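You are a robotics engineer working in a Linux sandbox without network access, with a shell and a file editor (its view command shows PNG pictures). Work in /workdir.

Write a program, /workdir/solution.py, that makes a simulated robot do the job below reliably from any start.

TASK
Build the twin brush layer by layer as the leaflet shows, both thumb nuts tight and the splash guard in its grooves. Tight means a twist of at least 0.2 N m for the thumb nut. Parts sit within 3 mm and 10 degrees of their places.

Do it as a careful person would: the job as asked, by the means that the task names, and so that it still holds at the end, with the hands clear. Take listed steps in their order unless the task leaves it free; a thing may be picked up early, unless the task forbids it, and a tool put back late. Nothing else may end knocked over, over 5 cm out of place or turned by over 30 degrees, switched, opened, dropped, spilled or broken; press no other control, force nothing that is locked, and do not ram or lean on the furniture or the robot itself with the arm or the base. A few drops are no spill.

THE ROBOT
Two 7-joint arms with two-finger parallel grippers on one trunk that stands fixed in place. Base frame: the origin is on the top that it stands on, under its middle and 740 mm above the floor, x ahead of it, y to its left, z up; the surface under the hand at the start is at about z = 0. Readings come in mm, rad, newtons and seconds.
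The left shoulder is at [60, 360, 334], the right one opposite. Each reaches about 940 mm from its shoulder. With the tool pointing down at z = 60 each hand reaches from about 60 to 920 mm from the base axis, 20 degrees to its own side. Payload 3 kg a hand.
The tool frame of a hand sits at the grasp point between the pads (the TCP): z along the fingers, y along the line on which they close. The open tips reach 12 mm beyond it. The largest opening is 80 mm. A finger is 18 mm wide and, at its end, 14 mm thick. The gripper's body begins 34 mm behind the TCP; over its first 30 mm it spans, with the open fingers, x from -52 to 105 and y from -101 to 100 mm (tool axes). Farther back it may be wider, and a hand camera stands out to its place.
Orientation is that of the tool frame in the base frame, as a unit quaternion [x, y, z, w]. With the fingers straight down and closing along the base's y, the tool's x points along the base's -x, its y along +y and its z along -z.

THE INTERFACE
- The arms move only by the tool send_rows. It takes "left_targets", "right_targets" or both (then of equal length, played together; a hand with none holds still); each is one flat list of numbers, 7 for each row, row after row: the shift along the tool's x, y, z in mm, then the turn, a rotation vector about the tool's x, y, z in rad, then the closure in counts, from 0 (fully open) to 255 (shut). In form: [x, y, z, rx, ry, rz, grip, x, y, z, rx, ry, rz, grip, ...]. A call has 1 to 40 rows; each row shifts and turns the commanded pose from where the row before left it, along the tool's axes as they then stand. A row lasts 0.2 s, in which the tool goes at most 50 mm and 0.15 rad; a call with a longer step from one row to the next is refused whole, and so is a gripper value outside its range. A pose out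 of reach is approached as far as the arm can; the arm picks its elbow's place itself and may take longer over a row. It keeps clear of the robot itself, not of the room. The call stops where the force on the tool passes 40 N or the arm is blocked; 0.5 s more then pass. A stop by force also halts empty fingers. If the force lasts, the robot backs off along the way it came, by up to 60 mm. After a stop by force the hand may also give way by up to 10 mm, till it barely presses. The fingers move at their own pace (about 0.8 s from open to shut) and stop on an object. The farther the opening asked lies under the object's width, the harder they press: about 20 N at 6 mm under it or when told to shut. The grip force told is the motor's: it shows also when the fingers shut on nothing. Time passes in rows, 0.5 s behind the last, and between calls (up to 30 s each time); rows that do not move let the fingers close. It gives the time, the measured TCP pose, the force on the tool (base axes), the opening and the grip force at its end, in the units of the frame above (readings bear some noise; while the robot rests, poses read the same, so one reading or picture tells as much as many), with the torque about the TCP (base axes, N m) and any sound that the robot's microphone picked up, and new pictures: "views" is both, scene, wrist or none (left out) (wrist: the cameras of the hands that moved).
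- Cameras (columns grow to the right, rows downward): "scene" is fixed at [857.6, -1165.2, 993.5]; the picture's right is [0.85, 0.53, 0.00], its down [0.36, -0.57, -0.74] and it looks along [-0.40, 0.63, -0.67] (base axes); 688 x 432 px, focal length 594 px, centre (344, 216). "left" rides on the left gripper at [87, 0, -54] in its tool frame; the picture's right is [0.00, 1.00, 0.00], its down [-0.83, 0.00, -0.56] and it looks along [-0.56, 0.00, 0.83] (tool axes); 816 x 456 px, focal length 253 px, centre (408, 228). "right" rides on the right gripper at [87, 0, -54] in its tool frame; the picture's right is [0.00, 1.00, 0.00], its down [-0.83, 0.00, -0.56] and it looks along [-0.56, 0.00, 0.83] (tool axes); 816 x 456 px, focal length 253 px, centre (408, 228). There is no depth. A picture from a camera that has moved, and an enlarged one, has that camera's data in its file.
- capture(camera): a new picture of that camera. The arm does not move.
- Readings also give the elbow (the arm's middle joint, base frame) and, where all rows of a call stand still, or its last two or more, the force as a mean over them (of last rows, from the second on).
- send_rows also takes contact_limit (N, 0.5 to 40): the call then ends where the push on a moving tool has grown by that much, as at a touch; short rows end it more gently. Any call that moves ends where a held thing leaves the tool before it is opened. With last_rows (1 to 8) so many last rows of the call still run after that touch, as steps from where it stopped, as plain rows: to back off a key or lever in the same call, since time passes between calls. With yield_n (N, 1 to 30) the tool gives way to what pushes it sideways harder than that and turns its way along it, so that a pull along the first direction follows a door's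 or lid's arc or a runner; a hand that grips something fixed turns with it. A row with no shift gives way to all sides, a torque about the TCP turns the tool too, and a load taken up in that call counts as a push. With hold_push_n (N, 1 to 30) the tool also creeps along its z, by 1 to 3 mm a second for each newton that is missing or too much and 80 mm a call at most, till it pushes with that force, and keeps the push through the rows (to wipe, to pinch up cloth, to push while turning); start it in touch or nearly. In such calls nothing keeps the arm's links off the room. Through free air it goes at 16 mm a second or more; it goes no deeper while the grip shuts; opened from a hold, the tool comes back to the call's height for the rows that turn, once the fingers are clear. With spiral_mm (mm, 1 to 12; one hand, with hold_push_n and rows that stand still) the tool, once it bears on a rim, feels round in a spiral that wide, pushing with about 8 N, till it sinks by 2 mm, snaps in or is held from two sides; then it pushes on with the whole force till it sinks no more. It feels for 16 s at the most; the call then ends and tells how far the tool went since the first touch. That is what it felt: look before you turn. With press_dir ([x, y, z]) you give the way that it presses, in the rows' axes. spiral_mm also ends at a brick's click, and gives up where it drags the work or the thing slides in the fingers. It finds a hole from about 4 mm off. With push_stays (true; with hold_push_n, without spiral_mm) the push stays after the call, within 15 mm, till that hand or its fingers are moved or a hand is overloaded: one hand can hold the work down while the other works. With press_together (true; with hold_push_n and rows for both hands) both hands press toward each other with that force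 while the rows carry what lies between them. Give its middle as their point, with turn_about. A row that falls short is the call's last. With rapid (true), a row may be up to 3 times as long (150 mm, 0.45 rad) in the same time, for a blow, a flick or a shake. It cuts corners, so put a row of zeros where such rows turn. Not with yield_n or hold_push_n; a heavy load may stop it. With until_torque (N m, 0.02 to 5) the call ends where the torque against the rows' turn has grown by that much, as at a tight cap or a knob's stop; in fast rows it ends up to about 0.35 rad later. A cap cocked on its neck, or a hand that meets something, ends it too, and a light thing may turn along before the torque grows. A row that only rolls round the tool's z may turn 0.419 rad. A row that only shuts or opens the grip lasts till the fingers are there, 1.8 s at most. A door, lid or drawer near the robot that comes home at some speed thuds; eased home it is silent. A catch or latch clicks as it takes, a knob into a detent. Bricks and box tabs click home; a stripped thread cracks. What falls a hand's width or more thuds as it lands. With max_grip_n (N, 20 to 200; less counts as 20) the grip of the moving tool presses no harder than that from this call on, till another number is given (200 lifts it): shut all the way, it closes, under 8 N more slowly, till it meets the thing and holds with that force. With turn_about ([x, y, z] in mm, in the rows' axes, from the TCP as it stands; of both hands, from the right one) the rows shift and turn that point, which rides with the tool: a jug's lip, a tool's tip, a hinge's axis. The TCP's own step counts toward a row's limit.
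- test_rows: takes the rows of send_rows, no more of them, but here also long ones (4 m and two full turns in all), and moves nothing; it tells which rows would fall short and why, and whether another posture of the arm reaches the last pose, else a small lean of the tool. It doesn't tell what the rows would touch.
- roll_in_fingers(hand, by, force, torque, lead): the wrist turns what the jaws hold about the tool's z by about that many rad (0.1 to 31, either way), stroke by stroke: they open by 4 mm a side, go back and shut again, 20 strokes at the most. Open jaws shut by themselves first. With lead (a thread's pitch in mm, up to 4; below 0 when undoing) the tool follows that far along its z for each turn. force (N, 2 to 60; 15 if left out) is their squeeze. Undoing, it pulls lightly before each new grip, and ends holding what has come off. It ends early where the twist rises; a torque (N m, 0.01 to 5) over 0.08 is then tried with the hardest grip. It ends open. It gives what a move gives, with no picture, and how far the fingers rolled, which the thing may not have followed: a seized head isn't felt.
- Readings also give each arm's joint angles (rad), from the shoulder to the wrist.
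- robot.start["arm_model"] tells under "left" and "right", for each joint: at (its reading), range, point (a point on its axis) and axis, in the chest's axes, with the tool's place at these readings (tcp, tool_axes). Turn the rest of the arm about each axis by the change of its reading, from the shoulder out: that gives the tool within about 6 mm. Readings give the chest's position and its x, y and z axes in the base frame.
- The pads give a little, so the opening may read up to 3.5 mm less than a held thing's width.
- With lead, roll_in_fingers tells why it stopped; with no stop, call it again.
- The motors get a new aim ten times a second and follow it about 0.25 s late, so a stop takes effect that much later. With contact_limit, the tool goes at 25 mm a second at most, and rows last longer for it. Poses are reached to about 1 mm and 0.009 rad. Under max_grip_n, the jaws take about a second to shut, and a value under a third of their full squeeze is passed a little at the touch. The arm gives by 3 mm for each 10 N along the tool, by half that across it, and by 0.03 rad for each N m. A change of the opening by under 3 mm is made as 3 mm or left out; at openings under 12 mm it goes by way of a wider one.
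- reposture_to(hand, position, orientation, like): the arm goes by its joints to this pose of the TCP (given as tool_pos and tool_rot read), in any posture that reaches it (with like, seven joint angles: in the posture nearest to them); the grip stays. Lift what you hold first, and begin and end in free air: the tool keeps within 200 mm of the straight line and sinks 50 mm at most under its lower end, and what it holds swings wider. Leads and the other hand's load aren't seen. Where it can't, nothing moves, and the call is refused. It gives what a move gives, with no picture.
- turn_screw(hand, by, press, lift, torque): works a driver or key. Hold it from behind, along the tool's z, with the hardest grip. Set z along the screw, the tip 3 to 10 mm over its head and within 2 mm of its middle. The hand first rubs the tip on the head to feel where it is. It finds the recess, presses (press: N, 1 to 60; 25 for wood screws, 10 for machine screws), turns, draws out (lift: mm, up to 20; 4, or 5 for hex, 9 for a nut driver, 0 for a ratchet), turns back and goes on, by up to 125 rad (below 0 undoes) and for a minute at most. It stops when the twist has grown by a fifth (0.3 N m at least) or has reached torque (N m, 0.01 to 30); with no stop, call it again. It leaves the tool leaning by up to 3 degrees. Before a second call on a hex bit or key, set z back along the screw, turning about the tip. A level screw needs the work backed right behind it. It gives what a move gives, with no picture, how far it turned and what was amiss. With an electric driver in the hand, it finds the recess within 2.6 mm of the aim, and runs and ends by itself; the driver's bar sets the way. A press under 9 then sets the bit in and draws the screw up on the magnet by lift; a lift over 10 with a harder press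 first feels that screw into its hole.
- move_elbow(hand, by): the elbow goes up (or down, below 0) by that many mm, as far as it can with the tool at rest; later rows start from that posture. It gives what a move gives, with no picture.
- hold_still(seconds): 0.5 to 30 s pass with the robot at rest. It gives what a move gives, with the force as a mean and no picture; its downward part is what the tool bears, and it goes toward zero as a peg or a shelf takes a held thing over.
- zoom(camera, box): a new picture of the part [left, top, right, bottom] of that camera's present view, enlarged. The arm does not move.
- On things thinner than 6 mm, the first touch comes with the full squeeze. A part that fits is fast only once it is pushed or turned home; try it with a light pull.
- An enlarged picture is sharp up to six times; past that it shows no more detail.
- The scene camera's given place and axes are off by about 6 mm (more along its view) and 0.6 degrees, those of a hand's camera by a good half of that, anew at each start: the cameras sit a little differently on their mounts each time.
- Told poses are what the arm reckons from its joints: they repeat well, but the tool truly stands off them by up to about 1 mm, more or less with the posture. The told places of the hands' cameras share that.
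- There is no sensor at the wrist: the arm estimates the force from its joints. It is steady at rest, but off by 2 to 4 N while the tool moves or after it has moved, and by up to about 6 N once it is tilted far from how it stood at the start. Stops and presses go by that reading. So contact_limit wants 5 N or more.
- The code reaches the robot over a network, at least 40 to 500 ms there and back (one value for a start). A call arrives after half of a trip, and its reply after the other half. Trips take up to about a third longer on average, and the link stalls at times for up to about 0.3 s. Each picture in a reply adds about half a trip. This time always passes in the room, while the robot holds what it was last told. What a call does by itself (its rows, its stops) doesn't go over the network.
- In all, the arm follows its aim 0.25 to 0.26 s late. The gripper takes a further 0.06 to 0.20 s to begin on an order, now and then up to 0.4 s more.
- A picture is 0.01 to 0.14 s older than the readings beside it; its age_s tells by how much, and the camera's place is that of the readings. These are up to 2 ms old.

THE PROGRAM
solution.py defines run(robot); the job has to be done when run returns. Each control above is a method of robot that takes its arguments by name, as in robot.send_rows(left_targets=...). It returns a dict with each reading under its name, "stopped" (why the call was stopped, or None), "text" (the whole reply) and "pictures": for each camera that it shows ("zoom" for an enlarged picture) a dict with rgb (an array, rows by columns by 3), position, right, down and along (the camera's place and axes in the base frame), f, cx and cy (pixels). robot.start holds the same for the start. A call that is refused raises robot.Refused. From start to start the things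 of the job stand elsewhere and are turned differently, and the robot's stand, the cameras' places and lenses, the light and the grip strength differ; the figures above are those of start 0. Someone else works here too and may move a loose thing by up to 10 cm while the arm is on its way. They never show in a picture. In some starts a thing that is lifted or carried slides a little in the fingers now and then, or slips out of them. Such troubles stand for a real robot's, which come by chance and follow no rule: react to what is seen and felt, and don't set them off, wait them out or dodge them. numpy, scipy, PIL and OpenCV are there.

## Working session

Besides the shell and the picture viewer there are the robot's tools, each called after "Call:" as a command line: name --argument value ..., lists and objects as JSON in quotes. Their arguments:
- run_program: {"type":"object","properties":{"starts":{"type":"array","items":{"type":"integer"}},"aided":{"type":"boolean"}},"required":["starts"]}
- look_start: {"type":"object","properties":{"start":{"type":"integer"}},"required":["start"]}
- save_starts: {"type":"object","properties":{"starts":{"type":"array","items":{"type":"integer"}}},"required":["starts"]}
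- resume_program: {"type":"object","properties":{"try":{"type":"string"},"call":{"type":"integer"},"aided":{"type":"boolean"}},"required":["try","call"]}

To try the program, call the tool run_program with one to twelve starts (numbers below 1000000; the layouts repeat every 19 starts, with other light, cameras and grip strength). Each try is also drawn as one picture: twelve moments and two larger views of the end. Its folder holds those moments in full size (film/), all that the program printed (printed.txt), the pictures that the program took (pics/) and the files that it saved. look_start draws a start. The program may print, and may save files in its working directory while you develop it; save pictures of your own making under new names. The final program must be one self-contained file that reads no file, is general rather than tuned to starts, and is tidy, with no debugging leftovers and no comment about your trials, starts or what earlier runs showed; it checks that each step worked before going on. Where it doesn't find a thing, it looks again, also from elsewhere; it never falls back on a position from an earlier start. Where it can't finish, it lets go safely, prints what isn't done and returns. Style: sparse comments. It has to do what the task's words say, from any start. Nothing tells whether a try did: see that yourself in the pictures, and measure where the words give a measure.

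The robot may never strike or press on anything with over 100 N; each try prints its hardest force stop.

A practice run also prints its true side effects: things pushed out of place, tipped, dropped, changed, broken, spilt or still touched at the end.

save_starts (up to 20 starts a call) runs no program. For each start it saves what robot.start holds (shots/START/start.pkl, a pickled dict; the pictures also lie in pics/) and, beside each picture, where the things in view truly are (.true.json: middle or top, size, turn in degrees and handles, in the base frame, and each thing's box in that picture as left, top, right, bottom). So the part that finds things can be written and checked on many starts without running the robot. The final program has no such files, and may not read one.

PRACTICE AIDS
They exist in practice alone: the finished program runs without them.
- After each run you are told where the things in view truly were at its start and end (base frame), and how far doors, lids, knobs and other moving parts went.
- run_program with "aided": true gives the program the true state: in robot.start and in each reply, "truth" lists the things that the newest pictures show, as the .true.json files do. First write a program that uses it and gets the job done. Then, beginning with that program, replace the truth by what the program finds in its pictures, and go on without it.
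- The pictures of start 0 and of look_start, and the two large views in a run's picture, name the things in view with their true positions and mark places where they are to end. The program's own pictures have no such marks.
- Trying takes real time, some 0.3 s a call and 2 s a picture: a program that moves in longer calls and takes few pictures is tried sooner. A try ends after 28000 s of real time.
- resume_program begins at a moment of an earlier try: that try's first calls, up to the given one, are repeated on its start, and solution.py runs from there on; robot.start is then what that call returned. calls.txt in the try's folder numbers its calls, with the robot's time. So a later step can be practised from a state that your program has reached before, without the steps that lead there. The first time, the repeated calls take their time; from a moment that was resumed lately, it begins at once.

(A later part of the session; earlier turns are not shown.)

```bash
cd /workdir && cat src/i_job.py | head -520
```

```text
# ---------------------------------------------------------------- the job

class Job:
    # Where the hand looks over the board from: x, y, z and the camera's side, in the axes of the kit.
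    LOOKOUTS = ([(330, -40, 330, 180), (60, -60, 330, 180), (-60, -20, 330, 0), (-280, 150, 330, 0)],
                [(-330, 20, 300, 270), (-120, 130, 330, 270), (120, 60, 330, 270), (330, -120, 330, 270), (90, -160, 380, 330)])

    def __init__(self, robot):
        shared = {'readings': robot.start}
        self.robot, self.bench = robot, Bench(None, [], [], [], [])
        self.arm, self.idle_arm = Arm(robot, 'right', shared), Arm(robot, 'left', shared)
        self.held = None  # its pose is in the tool's axes
        self.taken_from = None

    # ------------------------------------------------------------ getting about

    def over(self, x, y, z, yaw):
        return self.bench.base @ hand_pose((x, y, z), np.radians(yaw))

    @property
    def hub(self):
        place = apply(self.bench.base, (0, 0, TRAVEL_Z))
        return hand_pose(place, heading(place - self.arm.shoulder) + np.pi + self.arm.easy_roll)

    def route(self, goal, *then):
        """A clear way to the goal that the arm can follow and go on from, or None."""
        hand = Hand(self.arm.opening if self.held else self.arm.width, load=self.held)
        ways = itertools.islice(routes(self.arm, goal, hand, self.bench.obstacles(), self.hub), 3)
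        return next((way for way in ways if self.arm.reaches(*way, *then)), None)

    def follow(self, *goals, **options):
        arrived = self.arm.move(*goals, **options)
        if not arrived: log('NOT ARRIVED', [g[:3, 3].round().tolist() for g in goals], self.arm.pose[:3, 3], self.arm.read('joint angles'), words(self.arm.shared['readings']))  # dev
        self.check_hold()
        if not arrived:
            raise Trouble(f'the {self.arm.name} arm did not get where it was sent')

    def travel(self, goal):
        way = self.route(goal)
        if way is None:
            raise Trouble(f'the {self.arm.name} arm found no clear way')
        self.follow(*way)

    def check_hold(self):
        if self.held and not self.held.kind.fills(self.arm.opening):
            name, self.held = self.held.kind.name, None
            raise Trouble(f'the {name} left the fingers')

    def rise(self):
        """Takes the hand up from wherever it stands."""
        arm = self.arm
        if arm.aim[2, 3] < 60:
            arm.move(backed(arm.aim, STAND_OFF), step=20)
        arm.move(raised_to(arm.aim, max(arm.aim[2, 3], TRAVEL_Z)), step=20)
        self.check_hold()

    def untwist(self):
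        """Near its own foot the arm may wind itself into a posture that leads nowhere; this takes it out again."""
        arm = self.arm
        if arm.twist > 1.3 or self.route(self.hub) is None:
            arm.move(raised_to(arm.aim, 400))
            arm.reposture(raised_to(self.hub, 400))
            log('REPOSTURE', arm.read('joint angles'))  # dev
            self.travel(self.hub)
        elif arm.twist > 0.7:
            arm.raise_elbow()

    # ------------------------------------------------------------ looking

    def base_view(self):
        corners = [grid((-85, 85), (-55, 70), (20, 20), step=200), grid((-35, 35), (-8, 8), (150, 150), step=200)]
        return self.arm.zoom(apply(self.bench.base, np.vstack(corners)))

    def find_base(self):
        points = lattice((100, 900), (-800, 400), PLATE_Z, 4.0)
        for position, yaw in (((380, -330, 400), 200), ((330, -80, 400), 225), ((330, -560, 400), 160)):
            self.arm.go(hand_pose(position, np.radians(yaw)))
            plan = Plan(self.arm.look(), points)
            for spot in peaks(points, plan.likeness('base') * plan.steep, 0.15, 120)[:3]:
                view = self.arm.zoom(spot + grid((-110, 110), (-110, 110), (0, 100), step=300))
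                guesses = [level(spot * (1, 1, 0), a) for a in np.radians(np.arange(0, 360, 3))]
                shifts = grid((-32, 32), (-32, 32), (0, 0), step=2.0)
                base, quality = best_fit([view], base_model, guesses, shifts, 6, 1.8, (0, 1, 2, 5))
                if quality > 0.5:
                    self.bench.base = raised_to(base, 0.0)
                    return
        raise Trouble('the base was not found')

    def calibrate(self):
        """Looks at the base from three sides and works out how the camera really sits on the hand."""
        arm, base = self.arm, self.bench.base
        anchors = np.array([(x, y, z) for x in (-45, 45) for y, z in ((0, TIP_Z), (0, 70), (GROOVE_Y, POST_Z))])
        guesses = [base @ level((0, 0, z), a) for a in (-0.03, 0, 0.03) for z in (-6, 0, 6)]
        sights = []
        for roll in np.radians((110, 0, -110, -55, 55)) * np.sign(arm.easy_roll):
            way = self.route(raised_to(self.hub, 215) @ level((0, 0, 0), -roll))
            if way is None:
                continue
            self.follow(*way)
            view = self.base_view()
            T, quality = best_fit([view], self.bench.model, guesses,
                                  grid((-12, 12), (-12, 12), (0, 0), step=1.0), 3, 0.9)
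            if quality > 0.45:
                sights.append((view.camera, apply(inverse(view.camera) @ T, anchors)))
            if len(sights) == 3:
                break
        else:
            raise Trouble('the base could not be measured')

        def misses(x):
            rows = [x[:3] / (3, 3, 6), x[3:6] / 0.007]
            for camera, seen in sights:
                due = apply(inverse(camera @ pose(x[:3], x[3:6])) @ level((*x[6:8], 0), x[8]), anchors)
                rows.append((seen[:, :2] - due[:, :2] / due[:, 2:] * seen[:, 2:]).ravel() / 0.3)
            return np.concatenate(rows)

        x = least_squares(misses, np.r_[np.zeros(6), base[:2, 3], heading(base[:3, 0])], x_scale='jac').x
        arm.mount, self.bench.base = arm.mount @ pose(x[:3], x[3:6]), level((*x[6:8], 0), x[8])
        log('calibrated', x[:3], np.degrees(x[3:6]), x[6:8], np.degrees(x[8]))  # dev

    def measure_base(self):
        """Takes the base's place anew, from where the hand stands or else from where the posts show well."""
        for reach, turns in ((3, [0]), (12, np.radians(np.arange(-6, 7, 2)))):
            if reach > 3:
                self.travel(self.over(0, 45, 210, 0))
            guesses = [self.bench.base @ level((0, 0, 0), turn) for turn in turns]
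            view = self.base_view()
            base, quality = best_fit([view], self.bench.model, guesses, grid((-reach, reach), (-reach, reach), (0, 0), step=0.8), free=(0, 1, 5))
            log('base', reach, quality, (inverse(self.bench.base) @ base)[:2, 3], np.degrees(heading(base[:3, 0])))  # dev
            keep('base', [view], guess=self.bench.base, T=base, quality=quality, fitted=len(self.bench.fitted))  # dev
            if quality > 0.52 and apart(base, self.bench.base) < 1.2 * reach:
                self.bench.base = base
                return

    def survey(self, wanted):
        """Looks over the bench for the loose things, from more places if none of the wanted kind shows."""
        views, guards = [], [thing for thing in self.bench.loose if thing.kind is GUARD and wanted is not GUARD]
        for lookouts in self.LOOKOUTS:
            for lookout in lookouts:
                way = self.route(self.over(*lookout))
                if way:
                    self.follow(*way)
                    views.append(self.arm.look())
            if not views:
                continue
            keep('survey', views, base=self.bench.base, fitted=[(t.kind.name, t.pose) for t in self.bench.fitted])  # dev
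            guards = guards or self.find_guard(views)
            self.bench.loose = spot_things(views, self.bench) + guards
            log('survey', [(t.kind.name[:3], *t.place.round().astype(int).tolist()) for t in self.bench.loose])  # dev
            if guards and any(thing.kind is wanted for thing in self.bench.loose):
                return
        raise Trouble(f'no {wanted.name if guards else GUARD.name} was found')

    def find_guard(self, views):
        """From afar other long edges look like the guard, so each likely one gets a closer look."""
        for guard in spot_guards(views, self.bench):
            ways = (self.route(guard.pose @ hand_pose((0, -side * 60, 260), -side * np.pi / 2)) for side in (1, -1))
            way = min(filter(None, ways), key=lambda way: self.arm.turn_to(way[-1]), default=None)
            if way:
                self.follow(*way)
                if self.examine(guard, 8):
                    return [guard]
        return []

    def examine(self, thing, within):
        """Measures a loose thing from where the hand stands; False if it is not there."""
        view = self.arm.zoom(apply(thing.pose, thing.kind.corners(within + 4)))
        T, quality = identify(view, thing, within, self.bench)
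        keep('examine', [view], kind=thing.kind.name, guess=thing.pose, T=T, quality=quality)  # dev
        log('examine', thing.kind.name, quality, T[:3, 3], np.degrees(tilt_of(T)))  # dev
        if quality > 0.5:
            thing.pose = T
        else:
            self.bench.phantoms.append(thing)
        return quality > 0.5

    def in_hand(self, kind, H):
        """Where a thing is between the fingers, in the tool's axes, and how well it was seen."""
        arm = self.arm
        view = arm.zoom(apply(arm.pose @ H, kind.corners(20 if kind is GUARD else 6)))
        tool = arm.pose
        T = refine([view], kind.model, tool @ H)
        quality = support(view, kind.model, T)
        if quality < 0.6 or kind is GUARD:
            pitch_step, step, aside = (0.5, 0.6, 0) if kind is GUARD else (6, 1.0, 3)
            turns = [level((0, 0, 0), a) for a in ((0, -0.26, 0.26, 0.52) if kind.turns == 6 else (0,))]
            guesses = [tool @ pose(rotvec=(0, pitch, 0)) @ H @ turn for pitch in np.radians(np.arange(-24, 25, pitch_step)) for turn in turns]
            shifts = grid((-8, 8), (-aside, aside), (-6, 9), step=step) @ tool[:3, :3].T
            T, quality = max((T, quality), best_fit([view], kind.model, guesses, shifts, 5), key=lambda fit: fit[1])
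        keep('in_hand', [view], kind=kind.name, guess=tool @ H, T=T, quality=quality, tool=tool)  # dev
        seen = inverse(tool) @ T
        if not kind.turns:
            seen = pose(seen[:3, 3], swing(H[:3, 2], seen[:3, 2])) @ shifted(H, -H[:3, 3])
        log('in hand', kind.name, quality, seen[:3, 3], 'change', (seen - H)[:3, 3], np.degrees(rotvec_of(seen @ inverse(H))))  # dev
        return seen, quality

    def find_on_base(self, part, below, above):
        """Where a part is, in the axes of the kit, if it is on its seat or this far under or over it; else None."""
        kind, T = part.kind, self.bench.base @ part.pose
        corners = apply(T, kind.corners(5))
        view = self.arm.zoom(np.vstack([corners - below * UP, corners + above * UP]))
        guesses = [T @ level((0, 0, 0), yaw) for yaw in ((0, 0.26, -0.26, 0.52) if kind.turns == 6 else (0,))]
        shifts = grid((-1, 1), (-1, 1), (-below, above), step=0.7)
        found, quality = best_fit([view], kind.model, guesses, shifts, 2, free=(0, 1, 2, 5))
        keep('on_base', [view], kind=kind.name, seat=T, T=found, quality=quality)  # dev
        log('on base', kind.name, quality, (found - T)[:3, 3])  # dev
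        return inverse(self.bench.base) @ found if quality > 0.5 and gap(found[:3, 3], T[:3, 3]) < 3 else None

    def is_seated(self, part):
        """Looks whether the part sits in its place, if need be from several sides."""
        for roll in (None, -1.2, 1.2):
            if roll is not None:
                self.travel(self.hub @ level((0, 0, 0), roll))
            found = self.find_on_base(part, 8, 8)
            if found is not None and abs(found[2, 3] - part.pose[2, 3]) < 3:
                return True
        return False

    # ------------------------------------------------------------ taking and putting down

    def plan_grasp(self, thing):
        """The best grasp that the arm can reach and the way to its stand-off, or None."""
        for grasp in grasps(self.arm, thing, self.bench)[:40]:
            self.arm.width = grasp.hand.opening
            way = self.route(backed(grasp.pose, STAND_OFF), grasp.pose, *grasp.way_out)
            if way:
                return grasp, way
        return None

    def approach(self, thing, depth):
        """Measures the thing from close by and moves aside what is in the way; gives the grasp and the way to it."""
        plan = self.plan_grasp(thing) or self.plan_grasp(Thing(thing.kind, shifted(thing.pose, 45 * UP)))
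        for within in (16, 6, 6):
            if plan is None:
                break
            self.follow(*plan[1])
            if not self.examine(thing, within):
                raise Trouble(f'the {thing.kind.name} is no longer where it was seen')
            plan = self.plan_grasp(thing)
            if plan and self.arm.turn_to(plan[0].pose) < 0.3 and len(plan[1]) == 1:
                break
        others = blockers(self.arm, thing, self.bench) if plan is None and depth else []
        for other in others:
            log('BLOCKER', other.kind.name, other.place)  # dev
            self.take(other, depth - 1)
            self.put_down()
        if others:
            return self.approach(thing, depth - 1)
        if plan is None:
            self.bench.misses.append(thing.pose)
            raise Trouble(f'the {thing.kind.name} cannot be gripped where it lies')
        return plan

    def take(self, thing, depth=2):
        """Picks the thing up and tells how it was gripped."""
        grasp, way = self.approach(thing, depth)
        log('grasp', grasp.pose[:3, 3], 'roll', np.degrees(self.arm.roll(grasp.pose)), 'tilt', 180 - np.degrees(tilt_of(grasp.pose)), 'rel', np.degrees(lean_of(inverse(grasp.pose) @ thing.pose)), 'fold', self.arm.fold(grasp.pose), 'room', grasp.hand.room(grasp.pose, self.bench.obstacles(thing)))  # dev
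        try:
            self.follow(*way, backed(grasp.pose, 38))
            self.close_on(thing, grasp)
        except Trouble:
            self.bench.misses.append(grasp.pose)
            raise
        self.arm.move(grasp.way_out[0], step=20)
        self.follow(grasp.way_out[1], step=20)
        return grasp

    def close_on(self, thing, grasp):
        arm, kind = self.arm, thing.kind
        if not arm.move(grasp.pose, step=6, contact_limit=8):
            log('STOPPED', (inverse(grasp.pose) @ arm.pose)[:3, 3], arm.read('ft_force'), arm.read('joint angles'), words(arm.shared['readings']))  # dev
            raise Trouble(f'the fingers did not get round the {kind.name}')
        H = inverse(arm.pose) @ thing.pose
        arm.grip(max(kind.width - 12, 0))
        log('gripped', arm.opening, arm.read('finger_force'))  # dev
        if not kind.fills(arm.opening):
            raise Trouble(f'the fingers did not close on the {kind.name}')
        self.bench.loose.remove(thing)
        self.held, self.taken_from = Thing(kind, shifted(H, (0, -H[1, 3], 0))), thing.pose

    def fetch(self, kind):
        """Ends with a thing of this kind in the hand, held so that it can be fitted."""
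        def ease(thing):
            worth = max((grasp.worth for grasp in grasps(self.arm, thing, self.bench)), default=-20)
            setbacks = sum(gap(miss[:3, 3], thing.place) < 15 for miss in self.bench.misses) + self.bench.doubt(kind, thing.place)
            return worth - 10 * setbacks

        if not any(thing.kind is kind for thing in self.bench.loose):
            self.survey(kind)
        if not self.take(max((thing for thing in self.bench.loose if thing.kind is kind), key=ease)).final:
            self.take(self.put_down())

    def release(self):
        kind, self.held = self.held.kind, None
        self.arm.grip(min(kind.width + 10, FULL_OPENING))

    def laid_on(self, spot, yaw):
        """The hand's pose when the held thing touches down on this spot, as flat as the hand's body allows."""
        H = self.held.pose
        T = hand_pose((0, 0, 0), yaw) @ pose(rotvec=(0, np.clip(lean_of(H), -0.35, 0.6), 0))
        lowest = apply(T @ H, self.held.kind.skin())[:, 2].min()
        return shifted(T, spot - (*(T @ H)[:2, 3], lowest))

    def plan_put_down(self):
        arm, kind = self.arm, self.held.kind
        hand, points = Hand(kind.width + 14, kind.width - 2, STAND_OFF), self.bench.obstacles()
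        for spot in free_spots(self.bench, kind, arm)[:20]:
            options = []
            for yaw in np.arange(0, 2 * np.pi, np.pi / 12):
                T = self.laid_on(spot, yaw)
                room = hand.room(T, points)
                if room > 1.5 and arm.suits(T) and arm.suits(shifted(T, 40 * UP)):
                    options.append((min(room, 4) - 0.25 * arm.turn_to(T) - 2 * arm.strain(T), yaw, T))
            for _, yaw, T in sorted(options, key=lambda option: -option[0])[:2]:
                way = self.route(shifted(T, 40 * UP), T)
                if way:
                    return spot, yaw, way
        raise Trouble(f'there is no place to put the {kind.name} down')

    def put_down(self):
        """Lays the held thing on a free spot and gives it as it lies there."""
        arm, kind = self.arm, self.held.kind
        spot, yaw, way = self.plan_put_down()
        self.follow(*way)
        H, quality = self.in_hand(kind, self.held.pose)
        if quality > 0.6:
            self.held.pose = H
        goal = self.laid_on(spot, yaw)
        self.follow(shifted(goal, 20 * UP))
        arm.move(shifted(goal, -0.5 * UP), step=4, contact_limit=6)
        log('put down', spot, (arm.pose - goal)[:3, 3], arm.read('ft_force'))  # dev
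        self.check_hold()
        lying = Thing(kind, level(spot + kind.half[2] * UP, heading((goal @ self.held.pose)[:3, 0])))
        self.release()
        self.bench.loose.append(lying)
        self.follow(backed(arm.aim, STAND_OFF))
        return lying

    def put_back(self):
        """Stands the held guard in its holder again."""
        home = self.taken_from
        self.travel(shifted(home, 40 * UP) @ inverse(self.held.pose))
        self.lower(inverse(self.bench.base) @ home, home[2, 3] + np.array([32, 26, 0]), 8)
        self.release()
        self.rise()

    def make_room(self):
        """Moves those things aside that the finished stacks would keep the hand from."""
        now, later = replace(self.bench, loose=[]), replace(self.bench, loose=[], fitted=PARTS[:2 * len(LAYERS)])
        for thing in [thing for thing in self.bench.loose if gap(thing.place, now.base[:3, 3]) < 170]:
            if grasps(self.arm, thing, now) and not grasps(self.arm, thing, later):
                log('MAKE ROOM', thing.kind.name, thing.place)  # dev
                self.take(thing)
                self.put_down()

    # ------------------------------------------------------------ fitting

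    def bring(self, seat, entry_z, highest):
        """Carries the held thing to the height entry_z over its seat; gives its pose for letting go, at most this high."""
        arm, kind, H = self.arm, self.held.kind, self.held.pose
        hand, points = Hand(kind.width + 10, kind.width - 2, 30), self.bench.obstacles()
        options = []
        for yaw in np.arange(0, 2 * np.pi, 2 * np.pi / (kind.turns or 12)):
            for z in np.arange(seat[2, 3], highest + 0.1, 2.0):
                target = raised_to(seat, z) @ level((0, 0, 0), yaw)
                T = self.tool_for(target)
                if T[2, 3] > 105 and arm.suits(T) and hand.room(T, points) > 0.55:
                    room = hand.room(shifted(T, 10 * UP), points)
                    options.append((min(room, 3) - 0.1 * z - 0.25 * arm.turn_to(T) - arm.strain(T), target, T))
                    break
        for _, target, T in sorted(options, key=lambda option: -option[0]):
            way = self.route(self.tool_for(raised_to(target, entry_z)), T)
            if way:
                self.follow(*way)
                return target
        raise Trouble(f'the {kind.name} cannot be fitted as it is held')

    def tool_for(self, target):
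        return self.bench.base @ target @ inverse(self.held.pose)

    def line_up(self, target):
        """Measures the held thing and brings it to the target, which is in the axes of the kit."""
        self.follow(self.tool_for(target), step=10)
        for _ in range(3):
            H, quality = self.in_hand(self.held.kind, self.held.pose)
            if quality < 0.45:
                raise Trouble(f'the {self.held.kind.name} does not sit well in the fingers')
            before, self.held.pose = self.held.pose, H
            if apart(before, H) < 5:
                return
            self.follow(shifted(self.arm.aim, 10 * UP), shifted(self.tool_for(target), 10 * UP), self.tool_for(target), step=10)

    def lower(self, target, heights, limit):
        """Lowers the held thing over the target through these heights, till it meets something; tells its height."""
        self.arm.descend(self.tool_for(raised_to(target, 0.0)), heights, limit)
        self.check_hold()
        return (self.arm.pose @ self.held.pose)[2, 3]

    def stack(self, part):
        """Threads the held ring, spacer or bar onto the shafts and lets it slide home."""
        kind, seat_z = part.kind, part.pose[2, 3]
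        entry_z, shoulder_z = TIP_Z + kind.half[2] + 12, SHOULDER_Z + kind.half[2]
        target = self.bring(part.pose, entry_z, max(seat_z, SHOULDER_Z + 1))
        heights = [z for z in (entry_z - 4, entry_z - 8, shoulder_z + 16, shoulder_z + 9, shoulder_z + 5) if z > target[2, 3] + 3]
        for attempt in range(4):
            self.line_up(raised_to(target, entry_z))
            if attempt:
                self.measure_base()
            z = self.lower(target, heights + [target[2, 3]], 10 + 3 * attempt)
            if z < max(shoulder_z - 4, seat_z + 2):
                self.release()
                return
        raise Trouble(f'the {kind.name} does not go onto the shaft')

    def screw_on(self, part):
        """Sets the held nut on the thread and turns it down till it is tight."""
        arm, seat, on_tip = self.arm, part.pose, TIP_Z + NUT.half[2]
        target = self.bring(raised_to(seat, on_tip), on_tip + 14, on_tip)
        for _ in range(3):
            self.line_up(raised_to(target, on_tip + 14))
            if abs(self.held.pose[0, 3]) > 3 or abs(lean_of(self.held.pose)) > 0.07:
                raise Trouble('the thumb nut sits askew in the fingers')
            if self.lower(target, on_tip + np.array([10, 7, 4, 2, -6]), 5) < on_tip:
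                break
            self.measure_base()
        else:
            raise Trouble('the thumb nut does not go onto the thread')
        self.held = None
        self.tighten(part)

    def regrip_nut(self, part):
        """Winds the wrist back and grips the nut on its thread anew; tells how far over its seat it stands."""
        arm = self.arm
        arm.grip(NUT.width + 12)
        arm.wind(-STROKE / 2)
        found = self.find_on_base(part, 3, 16)
        if found is None:
            raise Trouble('the thumb nut is not on its thread')
        goal = hand_pose(apply(self.bench.base, found[:3, 3]) + NUT.grip_z * UP, yaw_and_tilt(arm.aim)[0])
        for _ in range(2):
            arm.aim = arm.pose
            if apart(arm.aim, goal) > 0.8:
                arm.go(goal)
        arm.grip(0, max_grip_n=45)
        log('regrip', (arm.pose - goal)[:3, 3], arm.read('joint angles'), arm.opening, arm.read('finger_force'), arm.read('ft_force'))  # dev
        return found[2, 3] - part.pose[2, 3]

    def tighten(self, part):
        """Turns the nut till it sinks no more and the pads slide on it, then feels whether it resists."""
        heights = []
        for _ in range(20):
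            heights.append(self.regrip_nut(part))
            if len(heights) < 4 or heights[-1] > 2 or heights[-4] - heights[-1] > 1.3:
                self.arm.spin(STROKE, THREAD_LEAD * (heights[-1] > 1))
                log('stroke', self.arm.read('joint angles'), self.arm.read('ft_force'), self.arm.shared['readings']['stopped'])  # dev
            elif not self.arm.spin(STROKE, until_torque=NUT_TORQUE):
                log('tight', self.arm.read('joint angles'), self.arm.shared['readings']['stopped'])  # dev
                self.arm.grip(NUT.width + 12)
                return
        raise Trouble('the thumb nut does not get tight')

    def slot_in(self, part):
        """Sets one lower corner of the held guard into its groove, against the groove's end, then the other, and lowers it."""
        seat_z, on_posts = part.pose[2, 3], POST_Z + GUARD_HALF[2]
        target = self.bring(part.pose, on_posts + 14, seat_z + 6)
        corner = pose(GUARD_HALF * (np.sign(self.held.pose[0, 0]), 0, -1))
        inward = -np.sign(corner[0, 3]) * target[:3, 0]

        def tipped(depth, inset, angle):
            T = shifted(raised_to(target, on_posts - depth), inset * inward)
            return T @ corner @ pose(rotvec=(0, angle * np.sign(corner[0, 3]), 0)) @ inverse(corner)

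        for _ in range(4):
            self.line_up(shifted(raised_to(target, on_posts + 14), (0, 32, 0)))
            self.measure_base()
            self.follow(self.tool_for(tipped(-14, 2, 0.05)))
            start = tipped(3.5, 2, 0.05)
            if self.lower(start, start[2, 3] + np.array([11, 7, 0]), 5) < start[2, 3] + 1.5:
                self.arm.move(*(self.tool_for(T) for T in (tipped(3.5, -1, 0.05), tipped(3.5, -1, 0))), step=2, turn=0.01, contact_limit=6)
                log('levelled', (self.arm.pose - self.tool_for(tipped(3.5, -1, 0)))[:3, 3], self.arm.read('ft_force'))  # dev
                if self.lower(target, [on_posts - 8, target[2, 3]], 8) < target[2, 3] + 4:
                    self.release()
                    return
            self.follow(self.tool_for(raised_to(target, on_posts + 14)), step=10)
        raise Trouble('the splash guard does not go into its grooves')

    # ------------------------------------------------------------ the whole

    def fit(self, part):
        self.fetch(part.kind)
        {NUT: self.screw_on, GUARD: self.slot_in}.get(part.kind, self.stack)(part)
        self.check_off(part)

    def check_off(self, part):
        self.rise()
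        if part.kind is NUT:
            self.arm.wind()
        self.untwist()
        if not self.is_seated(part):
            raise Trouble(f'the {part.kind.name} is not on its seat')
        self.bench.fitted.append(part)
        self.measure_base()

    def refit(self, part):
        """After trouble the part may be on its seat, part of the way there or anywhere on the bench."""
        kind, seat_z = part.kind, part.pose[2, 3]
        if part in self.bench.fitted:
            return
        self.travel(self.hub)
        self.measure_base()
        found = self.find_on_base(part, 3, 3 if kind is GUARD else TIP_Z + kind.half[2] - seat_z)
        if found is None:
            self.survey(kind)
            self.fit(part)
        elif kind is NUT:
            self.arm.width = NUT.width + 12
            self.travel(hand_pose(apply(self.bench.base, found[:3, 3]) + 40 * UP, yaw_and_tilt(self.hub)[0]))
            self.tighten(part)
            self.check_off(part)
        elif found[2, 3] < seat_z + 3:
```

```bash
cd /workdir && sed -n 520,600p src/i_job.py; cat src/dev_log.py; cat src/g_kinds.py src/h_room.py
```

```text
        elif found[2, 3] < seat_z + 3:
            self.check_off(part)
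        else:
            self.bench.loose.append(Thing(kind, self.bench.base @ found))
            self.take(self.bench.loose[-1])
            self.stack(part)
            self.check_off(part)

    def let_go(self):
        """Ends with an empty, open hand well over the bench."""
        if not self.held and self.arm.read('finger_force') > 8:
            self.arm.grip(self.arm.opening + 12)
        self.rise()
        self.untwist()
        if self.held:
            self.put_back() if self.held.kind is GUARD else self.put_down()
        self.arm.grip(FULL_OPENING)
        self.rise()
        self.arm.wind()

    def persist(self, step, retry, tries=7):
        """Does a step; after any trouble it frees the hand and tries again."""
        for attempt in range(tries):
            try:
                if not attempt:
                    return step()
                self.let_go()
                return retry()
            except Exception as trouble:
                print(f'Trouble: {trouble}.')
                log('TROUBLE', repr(trouble), self.arm.shared['readings']['time'])  # dev
                if not isinstance(trouble, Trouble): import traceback; traceback.print_exc()  # dev
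        raise Trouble('the trouble does not go away')

    def clear_the_way(self):
        self.survey(BAR)
        self.make_room()

    def build(self):
        for arm in (self.idle_arm, self.arm):
            arm.go(raised_to(arm.aim, 400))
        self.idle_arm.go(hand_pose(PARKING, heading(PARKING - self.idle_arm.shoulder) + np.pi))
        self.find_base()
        self.calibrate()
        self.persist(self.clear_the_way, self.clear_the_way)
        for part in PARTS:
            state(self, f'STEP {part.kind.name} {part.place}')  # dev
            self.persist(partial(self.fit, part), partial(self.refit, part))

    def finish(self):
        try:
            self.let_go()
            self.arm.move(raised_to(self.arm.aim, 300))
        except (Trouble, self.robot.Refused) as trouble:
            print(f'Trouble: {trouble}.')
        left = [part.kind.name for part in PARTS[len(self.bench.fitted):]]
        print('Not fitted: ' + ', '.join(left) + '.' if left else 'The twin brush is built.')


def run(robot):
    robot = Counting(robot)  # dev
    job = Job(robot)
    try:
        job.build()
    except (Trouble, robot.Refused) as trouble:
        print(f'Giving up: {trouble}.')
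    finally:  # dev
        dump()  # dev
    job.finish()
import pickle as _pickle
_kept = []
_states = []
_file = None
class Counting:
    def __init__(s, robot, start=None): s._r, s.calls, s.start, s.Refused, s.last = robot, 0, start or robot.start, robot.Refused, robot.start
    def __getattr__(s, name):
        f = getattr(s._r, name)
        def g(**k):
            r = f(**k); s.calls += 1; s.last = r
            if name not in ('send_rows', 'test_rows', 'capture', 'zoom', 'hold_still', 'move_elbow'): log('CALL', s.calls, name, k, words(r))
            if 'leant' in r['text'] or 'force on the tool passed' in r['text'] or 'blocked' in r['text'] or 'thud' in r['text'] or 'crack' in r['text']:
                log('ANOMALY call', s.calls, name, 't', r.get('time'), r.get('right_tool_pos'), r.get('right_joint angles'), words(r))
                if 'leant' in r['text'] or 'force on the tool passed' in r['text']: print('ANOMALY', s.calls, words(r)[-260:])
            return r
        return g
def words(r):
    return ' / '.join(l for l in r['text'].splitlines() if not l.startswith(('left_', 'right_', 'chest', 'time', 'right joints allow', 'left joints allow')))[:700]
def _fmt(x):
    if isinstance(x, np.ndarray): return '[' + ' '.join('%.1f' % v for v in x.ravel()) + ']'
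    if isinstance(x, (float, np.floating)): return '%.2f' % x
    return str(x)
def log(*a):
    global _file
    _file = _file or open('log.txt', 'w')
    print(*map(_fmt, a), file=_file, flush=True)
def keep(tag, views, **more):
    pack = lambda v: {**{k: x for k, x in v.__dict__.items() if k not in ('toned', 'rgb')}, 'jpg': cv2.imencode('.jpg', v.rgb, [cv2.IMWRITE_JPEG_QUALITY, 97, cv2.IMWRITE_JPEG_SAMPLING_FACTOR, cv2.IMWRITE_JPEG_SAMPLING_FACTOR_444])[1]}
    _kept.append(dict(tag=tag, views=[pack(v) for v in views], **more))
def state(J, tag):
    st = J.robot.start
    s = {k: v for k, v in st.items() if k not in ('pictures', 'truth', 'text')}
    s['pictures'] = {n: {k: (np.shape(v) if k == 'rgb' else v) for k, v in p.items()} for n, p in st['pictures'].items()}
    th = lambda t: (t.kind.name, t.pose.copy())
    _states.append(dict(tag=tag, call=J.robot.calls, start=s, mount=J.arm.mount, width=J.arm.width, base=J.bench.base, loose=[th(t) for t in J.bench.loose],
                        fitted=len(J.bench.fitted), held=th(J.held) if J.held else None, taken_from=J.taken_from))
    log('STATE', len(_states) - 1, tag, 'call', J.robot.calls, 't', J.arm.shared['readings']['time'])
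def dump():
    _pickle.dump(_states, open('states.pkl', 'wb'))
    _pickle.dump(_kept, open('kept.pkl', 'wb'))
# ---------------------------------------------------------------- kinds of things

@dataclass(frozen=True)
class Kind:
    name: str
    count: int
    model: object
    half: tuple
    turns: int           # in how many turns about its axis it fits; 0 for any
    grip_z: float        # height of the grasp point over its middle
    most_lean: float     # of the hand against its axis, if it is to be fitted from that grasp
    least_colour: float

    @property
    def round(self):
        return self.turns != 2

    @property
    def width(self):
        return 2 * self.half[1]

    def fills(self, opening):
        return max(self.width - 5, 0.4 * self.width) < opening < self.width + 4

    def corners(self, margin=0.0):
        x, y, z = self.half
        return grid((-x - margin, x + margin), (-y - margin, y + margin), (-z, z), step=1000)

    def skin(self):
        x, y, z = self.half
        return column(x, -z, z) if self.round else grid((-x, x), (-y, y), (-z, z), step=6.0)


BLUE = Kind('blue ring', 4, ring_model, (29.0, 29.0, 7.0), 6, 7.0, 0.45, 0.35)
YELLOW = Kind('yellow ring', 3, ring_model, (29.0, 29.0, 7.0), 6, 7.0, 0.45, 0.35)
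SPACER = Kind('spacer', 7, spacer_model, (17.5, 17.5, 7.0), 6, 7.0, 0.45, 0.38)
BAR = Kind('bridge bar', 1, bar_model, tuple(BAR_HALF), 2, 9.5, 0.3, 0.25)
NUT = Kind('thumb nut', 2, nut_model, (13.0, 13.0, 9.0), 0, 8.0, 0.0, 0.4)
GUARD = Kind('splash guard', 1, guard_model, tuple(GUARD_HALF), 2, 46.0, 0.3, 0.45)


@dataclass(eq=False)
class Thing:
    kind: Kind
    pose: np.ndarray

    @property
    def place(self):
        return self.pose[:3, 3]


# The leaflet: what goes on the left and on the right shaft, from the bottom up, and all parts on their seats in order.
LAYERS = [(BLUE, SPACER), (SPACER, YELLOW)] * 3 + [(BLUE, SPACER)]
STACK_Z = PLATE_Z + LAYER * len(LAYERS)
PARTS = [Thing(kind, level((side * SHAFT_X, 0, PLATE_Z + LAYER * (k + 0.5)), np.pi / 2))
         for k, layer in enumerate(LAYERS) for side, kind in zip((-1, 1), layer)]
PARTS += [Thing(BAR, level((0, 0, STACK_Z + BAR_HALF[2])))]
PARTS += [Thing(NUT, level((side * SHAFT_X, 0, STACK_Z + 2 * BAR_HALF[2] + NUT.half[2]))) for side in (-1, 1)]
PARTS += [Thing(GUARD, level((0, GROOVE_Y, PLATE_Z + GUARD_HALF[2])))]


def identify(view, thing, within, bench):
    """Fits a thing that lies near its supposed place in any turn, flat or leaning; the guard stands in its holder."""
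    kind, tilts, grain, free = thing.kind, [(0, 0, 0)], 0.7, range(6)
    if kind.round:
        tilts += [swing(UP, thing.pose[:3, 2]), *ring_points(0.35, 0, 6)]
        yaws = np.radians((0, 15, 30, 45)) if kind.turns else [0]
    elif kind is GUARD:
        yaws, free = heading(thing.pose[:3, 0]) + np.radians(np.arange(-6, 7)), (0, 1, 5)
    else:
        yaws, grain = np.radians(np.arange(0, 180, 3)), 1.6
    guesses = [pose(thing.place, tilt) @ level((0, 0, 0), yaw) for tilt in tilts for yaw in yaws]
    shifts = grid((-within, within), (-within, within), (0, 0), step=1.2 * grain)
    T, quality = best_fit([view], kind.model, guesses, shifts, 4, grain, free)
    if not kind.round:
        return T, quality
    # Seen along its axis, its tilt hardly shows; so the ways in which it can rest there get the benefit of the doubt.
    fits = [(T, quality, 0.1)]
    for rest in (bench.resting(kind, T[:3, 3] + off) for off in ring_points(2.5, 0, 4)):
        normal = rest[:3, 2]
        turned = pose(T[:3, 3] + kind.half[2] * (T[:3, 2] - normal), swing(T[:3, 2], normal)) @ shifted(T, -T[:3, 3])
        turned = refine([view], kind.model, turned, free=(0, 1, 2, 5))
        fits.append((turned, support(view, kind.model, turned), 0.02 * abs(turned[2, 3] - rest[2, 3])))
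    return max(fits, key=lambda fit: fit[1] - fit[2])[:2]


def bench_lattice(bench):
    """Points all over the bench, and which of them lie beside the base."""
    local = lattice((-520, 540), (-340, 200), 0, 2.0)
    return apply(bench.base, local), (np.abs(local[..., 0]) > 80) | (np.abs(local[..., 1] - 8) > 60)


def spot_things(views, bench):
    """The things that these pictures show lying about, of each kind the most distinct first."""
    tops, free = bench_lattice(bench)
    tops[..., 2] = bench.ground(tops) + 13
    plans = [Plan(view, tops) for view in views]
    things = []
    for kind in (BLUE, YELLOW, BAR, NUT, SPACER):
        score = np.max([plan.likeness(kind.name) * plan.steep for plan in plans], 0) * free
        for thing in things:
            score[np.linalg.norm(tops - thing.place, axis=2) < thing.kind.half[1] + 0.6 * kind.half[1]] = 0
        missing = kind.count - sum(part.kind is kind for part in bench.fitted)
        spots = peaks(tops, score, kind.least_colour, 1.7 * kind.half[0])
        for top in sorted(spots, key=partial(bench.doubt, kind))[:missing]:
            things.append(Thing(kind, bench.resting(kind, top) if kind.round else fit_from_afar(views, kind, top - 1.5 * UP)[0]))
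    return things


def spot_guards(views, bench):
    """Where these pictures suggest that the guard stands, likeliest first."""
    ridges, free = bench_lattice(bench)
    ridges[..., 2] = BOARD_Z + 2 * GUARD_HALF[2]
    score = np.max([plan.likeness(GUARD.name) * plan.seen for plan in (Plan(view, ridges) for view in views)], 0) * free
    fits = [fit_from_afar(views, GUARD, top - GUARD_HALF[2] * UP) for top in peaks(ridges, score, GUARD.least_colour, 70)[:10]]
    log('guard fits', [(*f[0][:2, 3].round().tolist(), round(float(f[1]), 2)) for f in sorted(fits, key=lambda fit: -fit[1])[:3]])  # dev
    return [Thing(GUARD, T) for T, quality in sorted(fits, key=lambda fit: -fit[1]) if quality > 0.38]


def fit_from_afar(views, kind, middle):
    nearest = sorted((view for view in views if view.shows(middle, 20)), key=lambda view: gap(view.eye, middle))[:2]
    if len(nearest) < 2:
        return pose(middle), 0.0
    guesses = [level(middle, yaw) for yaw in np.radians(np.arange(0, 180, 3))]
    return best_fit(nearest, kind.model, guesses, grid((-20, 20), (-20, 20), (0, 0), step=2.0), 3, 2.0, (0, 1, 5))


# ---------------------------------------------------------------- keeping clear

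class Hand:
    """Boxes round the hand in the tool's axes, mirrored in y, each with the room that it needs."""

    def __init__(self, opening, between=0.0, sweep=0.0, load=None):
        self.opening, inner, outer = opening, between / 2, opening / 2
        rows = [(-9, inner, -8, 9, outer + 14, 12, 2.5), (-10, inner, -20, 10, outer + 21, -8, 3),
                (-11, inner, -34, 11, outer + 28, -20, 3), (-24, 0, -112, 24, 93, -34, 4), (-17, 93, -112, 17, 102, -34, 4),
                (-53, 0, -112, -24, 19, -46, 4), (24, 0, -112, 80, 14, -70, 4), (73, 0, -112, 113, 24, -50, 4),
                (-46, 0, -160, 46, 46, -100, 5), (-30, 0, -160, 30, 92, -112, 5), (-60, 0, -280, 60, 60, -160, 8)]
        rows, self.load = np.array(rows, float), load
        self.low, self.high, self.need = rows[:, :3] - sweep * UP, rows[:, 3:6], rows[:, 6]
        self.corners = np.array([[(x, side * high[1], high[2]) for x in (low[0], high[0]) for side in (-1, 1)]
                                 for low, high in zip(self.low, self.high)])
        self.soles = grid((-9, 9), (inner, outer + 14), (12, 12), step=9)
        self.soles = np.vstack([self.soles, self.soles * (1, -1, 1)])

    def gaps(self, T, points):
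        """Each box's distance from the nearest of the points."""
        q = (points - T[:3, 3]) @ T[:3, :3]
        q[:, 1] = np.abs(q[:, 1])
        q = q[np.all((q > self.low.min(0) - 40) & (q < self.high.max(0) + 40), 1)]
        beyond = np.maximum(np.maximum(self.low[:, None] - q, q - self.high[:, None]), 0)
        return np.sqrt(np.min(np.sum(beyond ** 2, 2), 1, initial=1600.0))

    def room_from(self, T, points):
        """The smallest gap as a multiple of what is needed there."""
        return np.min(self.gaps(T, points) / self.need)

    def room(self, T, points):
        """The same, with the gap between the hand's body and the board."""
        return min(self.room_from(T, points), (apply(T, self.corners[3:])[..., 2].min() - BOARD_Z) / 5)

    def leeway(self, T, points):
        """The smallest gap in mm to tall things and to the height that loose parts reach."""
        gaps = [self.gaps(T, points).min(), apply(T, self.corners)[..., 2].min() - 35]
        if self.load:
            carried = T @ self.load.pose
            beyond = np.maximum(np.abs(apply(inverse(carried), points)) - self.load.kind.half, 0)
            gaps += [np.linalg.norm(beyond, axis=1).min(), apply(carried, self.load.kind.corners())[:, 2].min() - 35]
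        return min(gaps)


@dataclass
class Bench:
    """What is known of the work place; the poses of fitted parts are in the axes of the kit."""
    base: np.ndarray
    loose: list
    fitted: list
    phantoms: list       # things that a closer look did not bear out
    misses: list         # poses at which gripping failed

    def doubt(self, kind, place):
        return sum(thing.kind is kind and gap(thing.place, place) < 15 for thing in self.phantoms)

    @property
    def model(self):
        """The outlines of the base as far as it is built."""
        tops = [[part.place[2] + part.kind.half[2] for part in self.fitted if part.kind is not GUARD and side * part.place[0] >= 0]
                for side in (-1, 1)]
        return partial(base_model, covered=[max(heights, default=PLATE_Z) for heights in tops])

    def ground(self, points, margin=0.0):
        x, y, _ = np.moveaxis(apply(inverse(self.base), points), -1, 0)
        inside = [(low - margin < value) & (value < high + margin) for value, (low, high) in ((x, BOARD_X), (y, BOARD_Y))]
        return BOARD_Z * (inside[0] & inside[1])

    def resting(self, kind, place):
        """How a round thing lies at this place: flat, or leaning on the board's edge."""
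        x, y, _ = apply(inverse(self.base), place)
        out, way = max((x - BOARD_X[1], 0), (y - BOARD_Y[1], 1), (BOARD_X[0] - x, 2), (BOARD_Y[0] - y, 3))
        radius, _, half = kind.half
        if not 0 < out < radius:
            return pose((*place[:2], half + BOARD_Z * (out <= 0)))
        rim = half - 2 * (kind.model is ring_model)  # the bristles are thinner than the hub
        tilts = np.linspace(0, 0.8, 81)
        heights = rim * np.cos(tilts) + radius * np.sin(tilts)
        k = np.argmin(np.abs(out * np.sin(tilts) + (heights - BOARD_Z) * np.cos(tilts) - (half if out < 15.5 else rim)))
        return pose((*place[:2], heights[k]), tilts[k] * (self.base @ level((0, 0, 0), way * np.pi / 2))[:3, 1])

    def obstacles(self, but=None):
        own = [grid((-84, 84), (-56, 71), (PLATE_Z, PLATE_Z), step=7)]
        for side in (-1, 1):
            own += [column(7, PLATE_Z, SHOULDER_Z) + (side * SHAFT_X, 0, 0), column(4, SHOULDER_Z, TIP_Z) + (side * SHAFT_X, 0, 0),
                    grid((57, 72), (43, 57), (PLATE_Z, POST_Z), step=7) * (side, 1, 1),
                    grid((16, 24), (-120, -80), (16, 16), step=8) * (side, 1, 1)]
        leaflet = grid((-245, 240), (BOARD_Y[1] + 15,) * 2, (0, 275), step=14)
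        leaflet[:, 1] += 0.6 * leaflet[:, 2]
        own += [leaflet, grid((-600, 600), (360, 360), (0, 250), step=25), grid((-600, 600), (360, 560), (250, 250), step=25)]
        own += [apply(part.pose, part.kind.skin()) for part in self.fitted]
        points = [apply(self.base, np.vstack(own)), column(50, 0, 115, 10), column(28, 115, 330, 12)]
        for thing in self.loose:
            if thing is not but:
                points.append(apply(thing.pose, thing.kind.skin()))
                if thing.kind is GUARD:
                    points.append(apply(thing.pose, grid((-41, 41), (-12, 12), (-30, -30), step=6)))
        return np.vstack(points)


def backed(T, by):
    return T @ pose((0, 0, -by))


def wrist_leeway(arm, T, points):
    wrist = arm.wrist(T)
    return min(np.linalg.norm(points - wrist, axis=1).min(), wrist[2] - 35) - 62


def routes(arm, goal, hand, points, hub):
    """Ways to the goal that keep clear of things, shortest first: straight out, across, straight in."""
    height = TRAVEL_Z + (hand.load.kind.half[2] * 2 if hand.load else 0)
    points = points[points[:, 2] > 35]

    def leeway(T):
        return min(hand.leeway(T, points), wrist_leeway(arm, T, points))

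    def clear(way, growth):
        ends = [(end, leeway(end) - 1) for end in (way[0], way[-1])]
        return all(arm.suits(T) and leeway(T) >= min(25, *(room + growth * apart(T, end) for end, room in ends))
                   for T in arm.path(way[1:], 20, 0.15, way[0]))

    def exits(T):
        rise = height - T[2, 3]
        ends = [raised_to(T, height)] + [backed(T, rise / -T[2, 2])] * int(T[2, 2] > -0.98) if rise > 5 else []
        return [[]] + [[end] for end in ends if clear([T, end], 0.0)]

    ways = itertools.product(exits(arm.aim), ([], [raised_to(hub, height)]), exits(goal))
    ways = [(out + via + back + [goal], (out or [arm.aim]) + via + (back or [goal])) for out, via, back in ways]
    for way, across in sorted(ways, key=lambda ways: sum(map(apart, [arm.aim] + ways[0], ways[0]))):
        if apart(across[0], across[-1]) < 25 or clear(across, 0.1):
            yield way


@dataclass
class Grasp:
    pose: np.ndarray
    hand: Hand
    final: bool          # whether the thing can be measured and fitted as it is then held
    worth: float

    @property
    def way_out(self):
        lifted = shifted(self.pose, 12 * UP)
        return lifted, backed(lifted, STAND_OFF - 12)


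def grasps(arm, thing, bench):
    """Ways to grip the thing across its width with room round the hand, best first."""
    kind, normal = thing.kind, thing.pose[:3, 2]
    points = bench.obstacles(but=thing)
    points = points[np.linalg.norm(points - thing.place, axis=1) < 450]
    frame = pose(thing.place, swing(UP, normal)) if kind.round else thing.pose
    yaws = np.arange(0, 2 * np.pi, np.pi / 16 if kind.round else np.pi)
    found = []
    leans = [(lean, 0) for lean in np.radians((0, 8, 16, 25, 33, 40, 45, 50, 55, -8, -16, -24, -35))]
    leans += [(lean, 8) for lean in np.radians((50, 55)) if kind.round]
    for aside in (0, -7, 7, -14, 14, -20, 20) if kind is BAR else (0,):
        hand = Hand(kind.width + 12 + 2 * abs(aside), kind.width - 6, STAND_OFF)
        for yaw, (lean, short) in itertools.product(yaws, leans):
            height = kind.grip_z + 12 * np.cos(lean) + 9 * abs(np.sin(lean)) - 12
            T = frame @ hand_pose((0, aside, height), yaw) @ pose((-short, 0, 0), (0, lean, 0))
            soles = apply(T, hand.soles)
            lift = max(0.0, np.max(bench.ground(soles, 3.0) + 1.8 - soles[:, 2])) / normal[2]
            T = shifted(T, lift * normal)
            if lift > 5 or T[2, 2] > -0.55 or not (arm.suits(T) and arm.suits(backed(T, STAND_OFF))):
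                continue
            room = hand.room(T, points)
            final = 0 <= lean <= kind.most_lean
            if room >= 1 and wrist_leeway(arm, T, points) > 10 and (final or kind is not GUARD):
                awkward = 2 * abs(lean) + 2 * lean ** 2 + 0.8 * (not final) + 0.2 * (lift + short) + 0.05 * abs(aside)
                strain = arm.strain(T) + arm.strain(backed(T, STAND_OFF)) + 0.25 * arm.turn_to(T)
                tried = 3 * sum(ramp(apart(T, miss), 50, 0) for miss in bench.misses)
                found.append(Grasp(T, hand, final, 2.5 * np.log(min(room, 3.0)) - awkward - strain - tried))
    return sorted(found, key=lambda grasp: -grasp.worth)


def blockers(arm, thing, bench):
    """The fewest loose things that have to go before this one can be gripped."""
    others = [other for other in bench.loose if other is not thing and other.kind is not GUARD]
    skins = [apply(other.pose, other.kind.skin()) for other in others]
    cleared = replace(bench, loose=[other for other in bench.loose if other.kind is GUARD])
    groups = [[other for other, skin in zip(others, skins) if grasp.hand.room_from(grasp.pose, skin) < 1.3]
              for grasp in grasps(arm, thing, cleared)[:20]]
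    return min(filter(None, groups), key=len, default=[])


def free_spots(bench, kind, arm):
    """Places where a thing can lie flat and be taken again with an upright hand, best first."""
    points, margin = bench.obstacles(), kind.half[0] + 8
    spots = apply(bench.base, grid(BOARD_X, BOARD_Y, (BOARD_Z, BOARD_Z), step=12))
    spots = spots[bench.ground(spots, -margin) > 0]
    room, headroom = (cKDTree(some[:, :2]).query(spots[:, :2])[0] for some in (points, points[points[:, 2] > 45]))
    reach = np.linalg.norm(spots[:, :2] - arm.shoulder[:2], axis=1)
    ease = ramp(reach, 290, 380) * ramp(reach, 760, 640)
    score = 2 * ramp(room - margin, 0, 45) + ramp(headroom, 60, 200) + 2 * ease
    return peaks(spots[None], np.where((room > margin) & (ease > 0), score, 0)[None], 0, 40)
```

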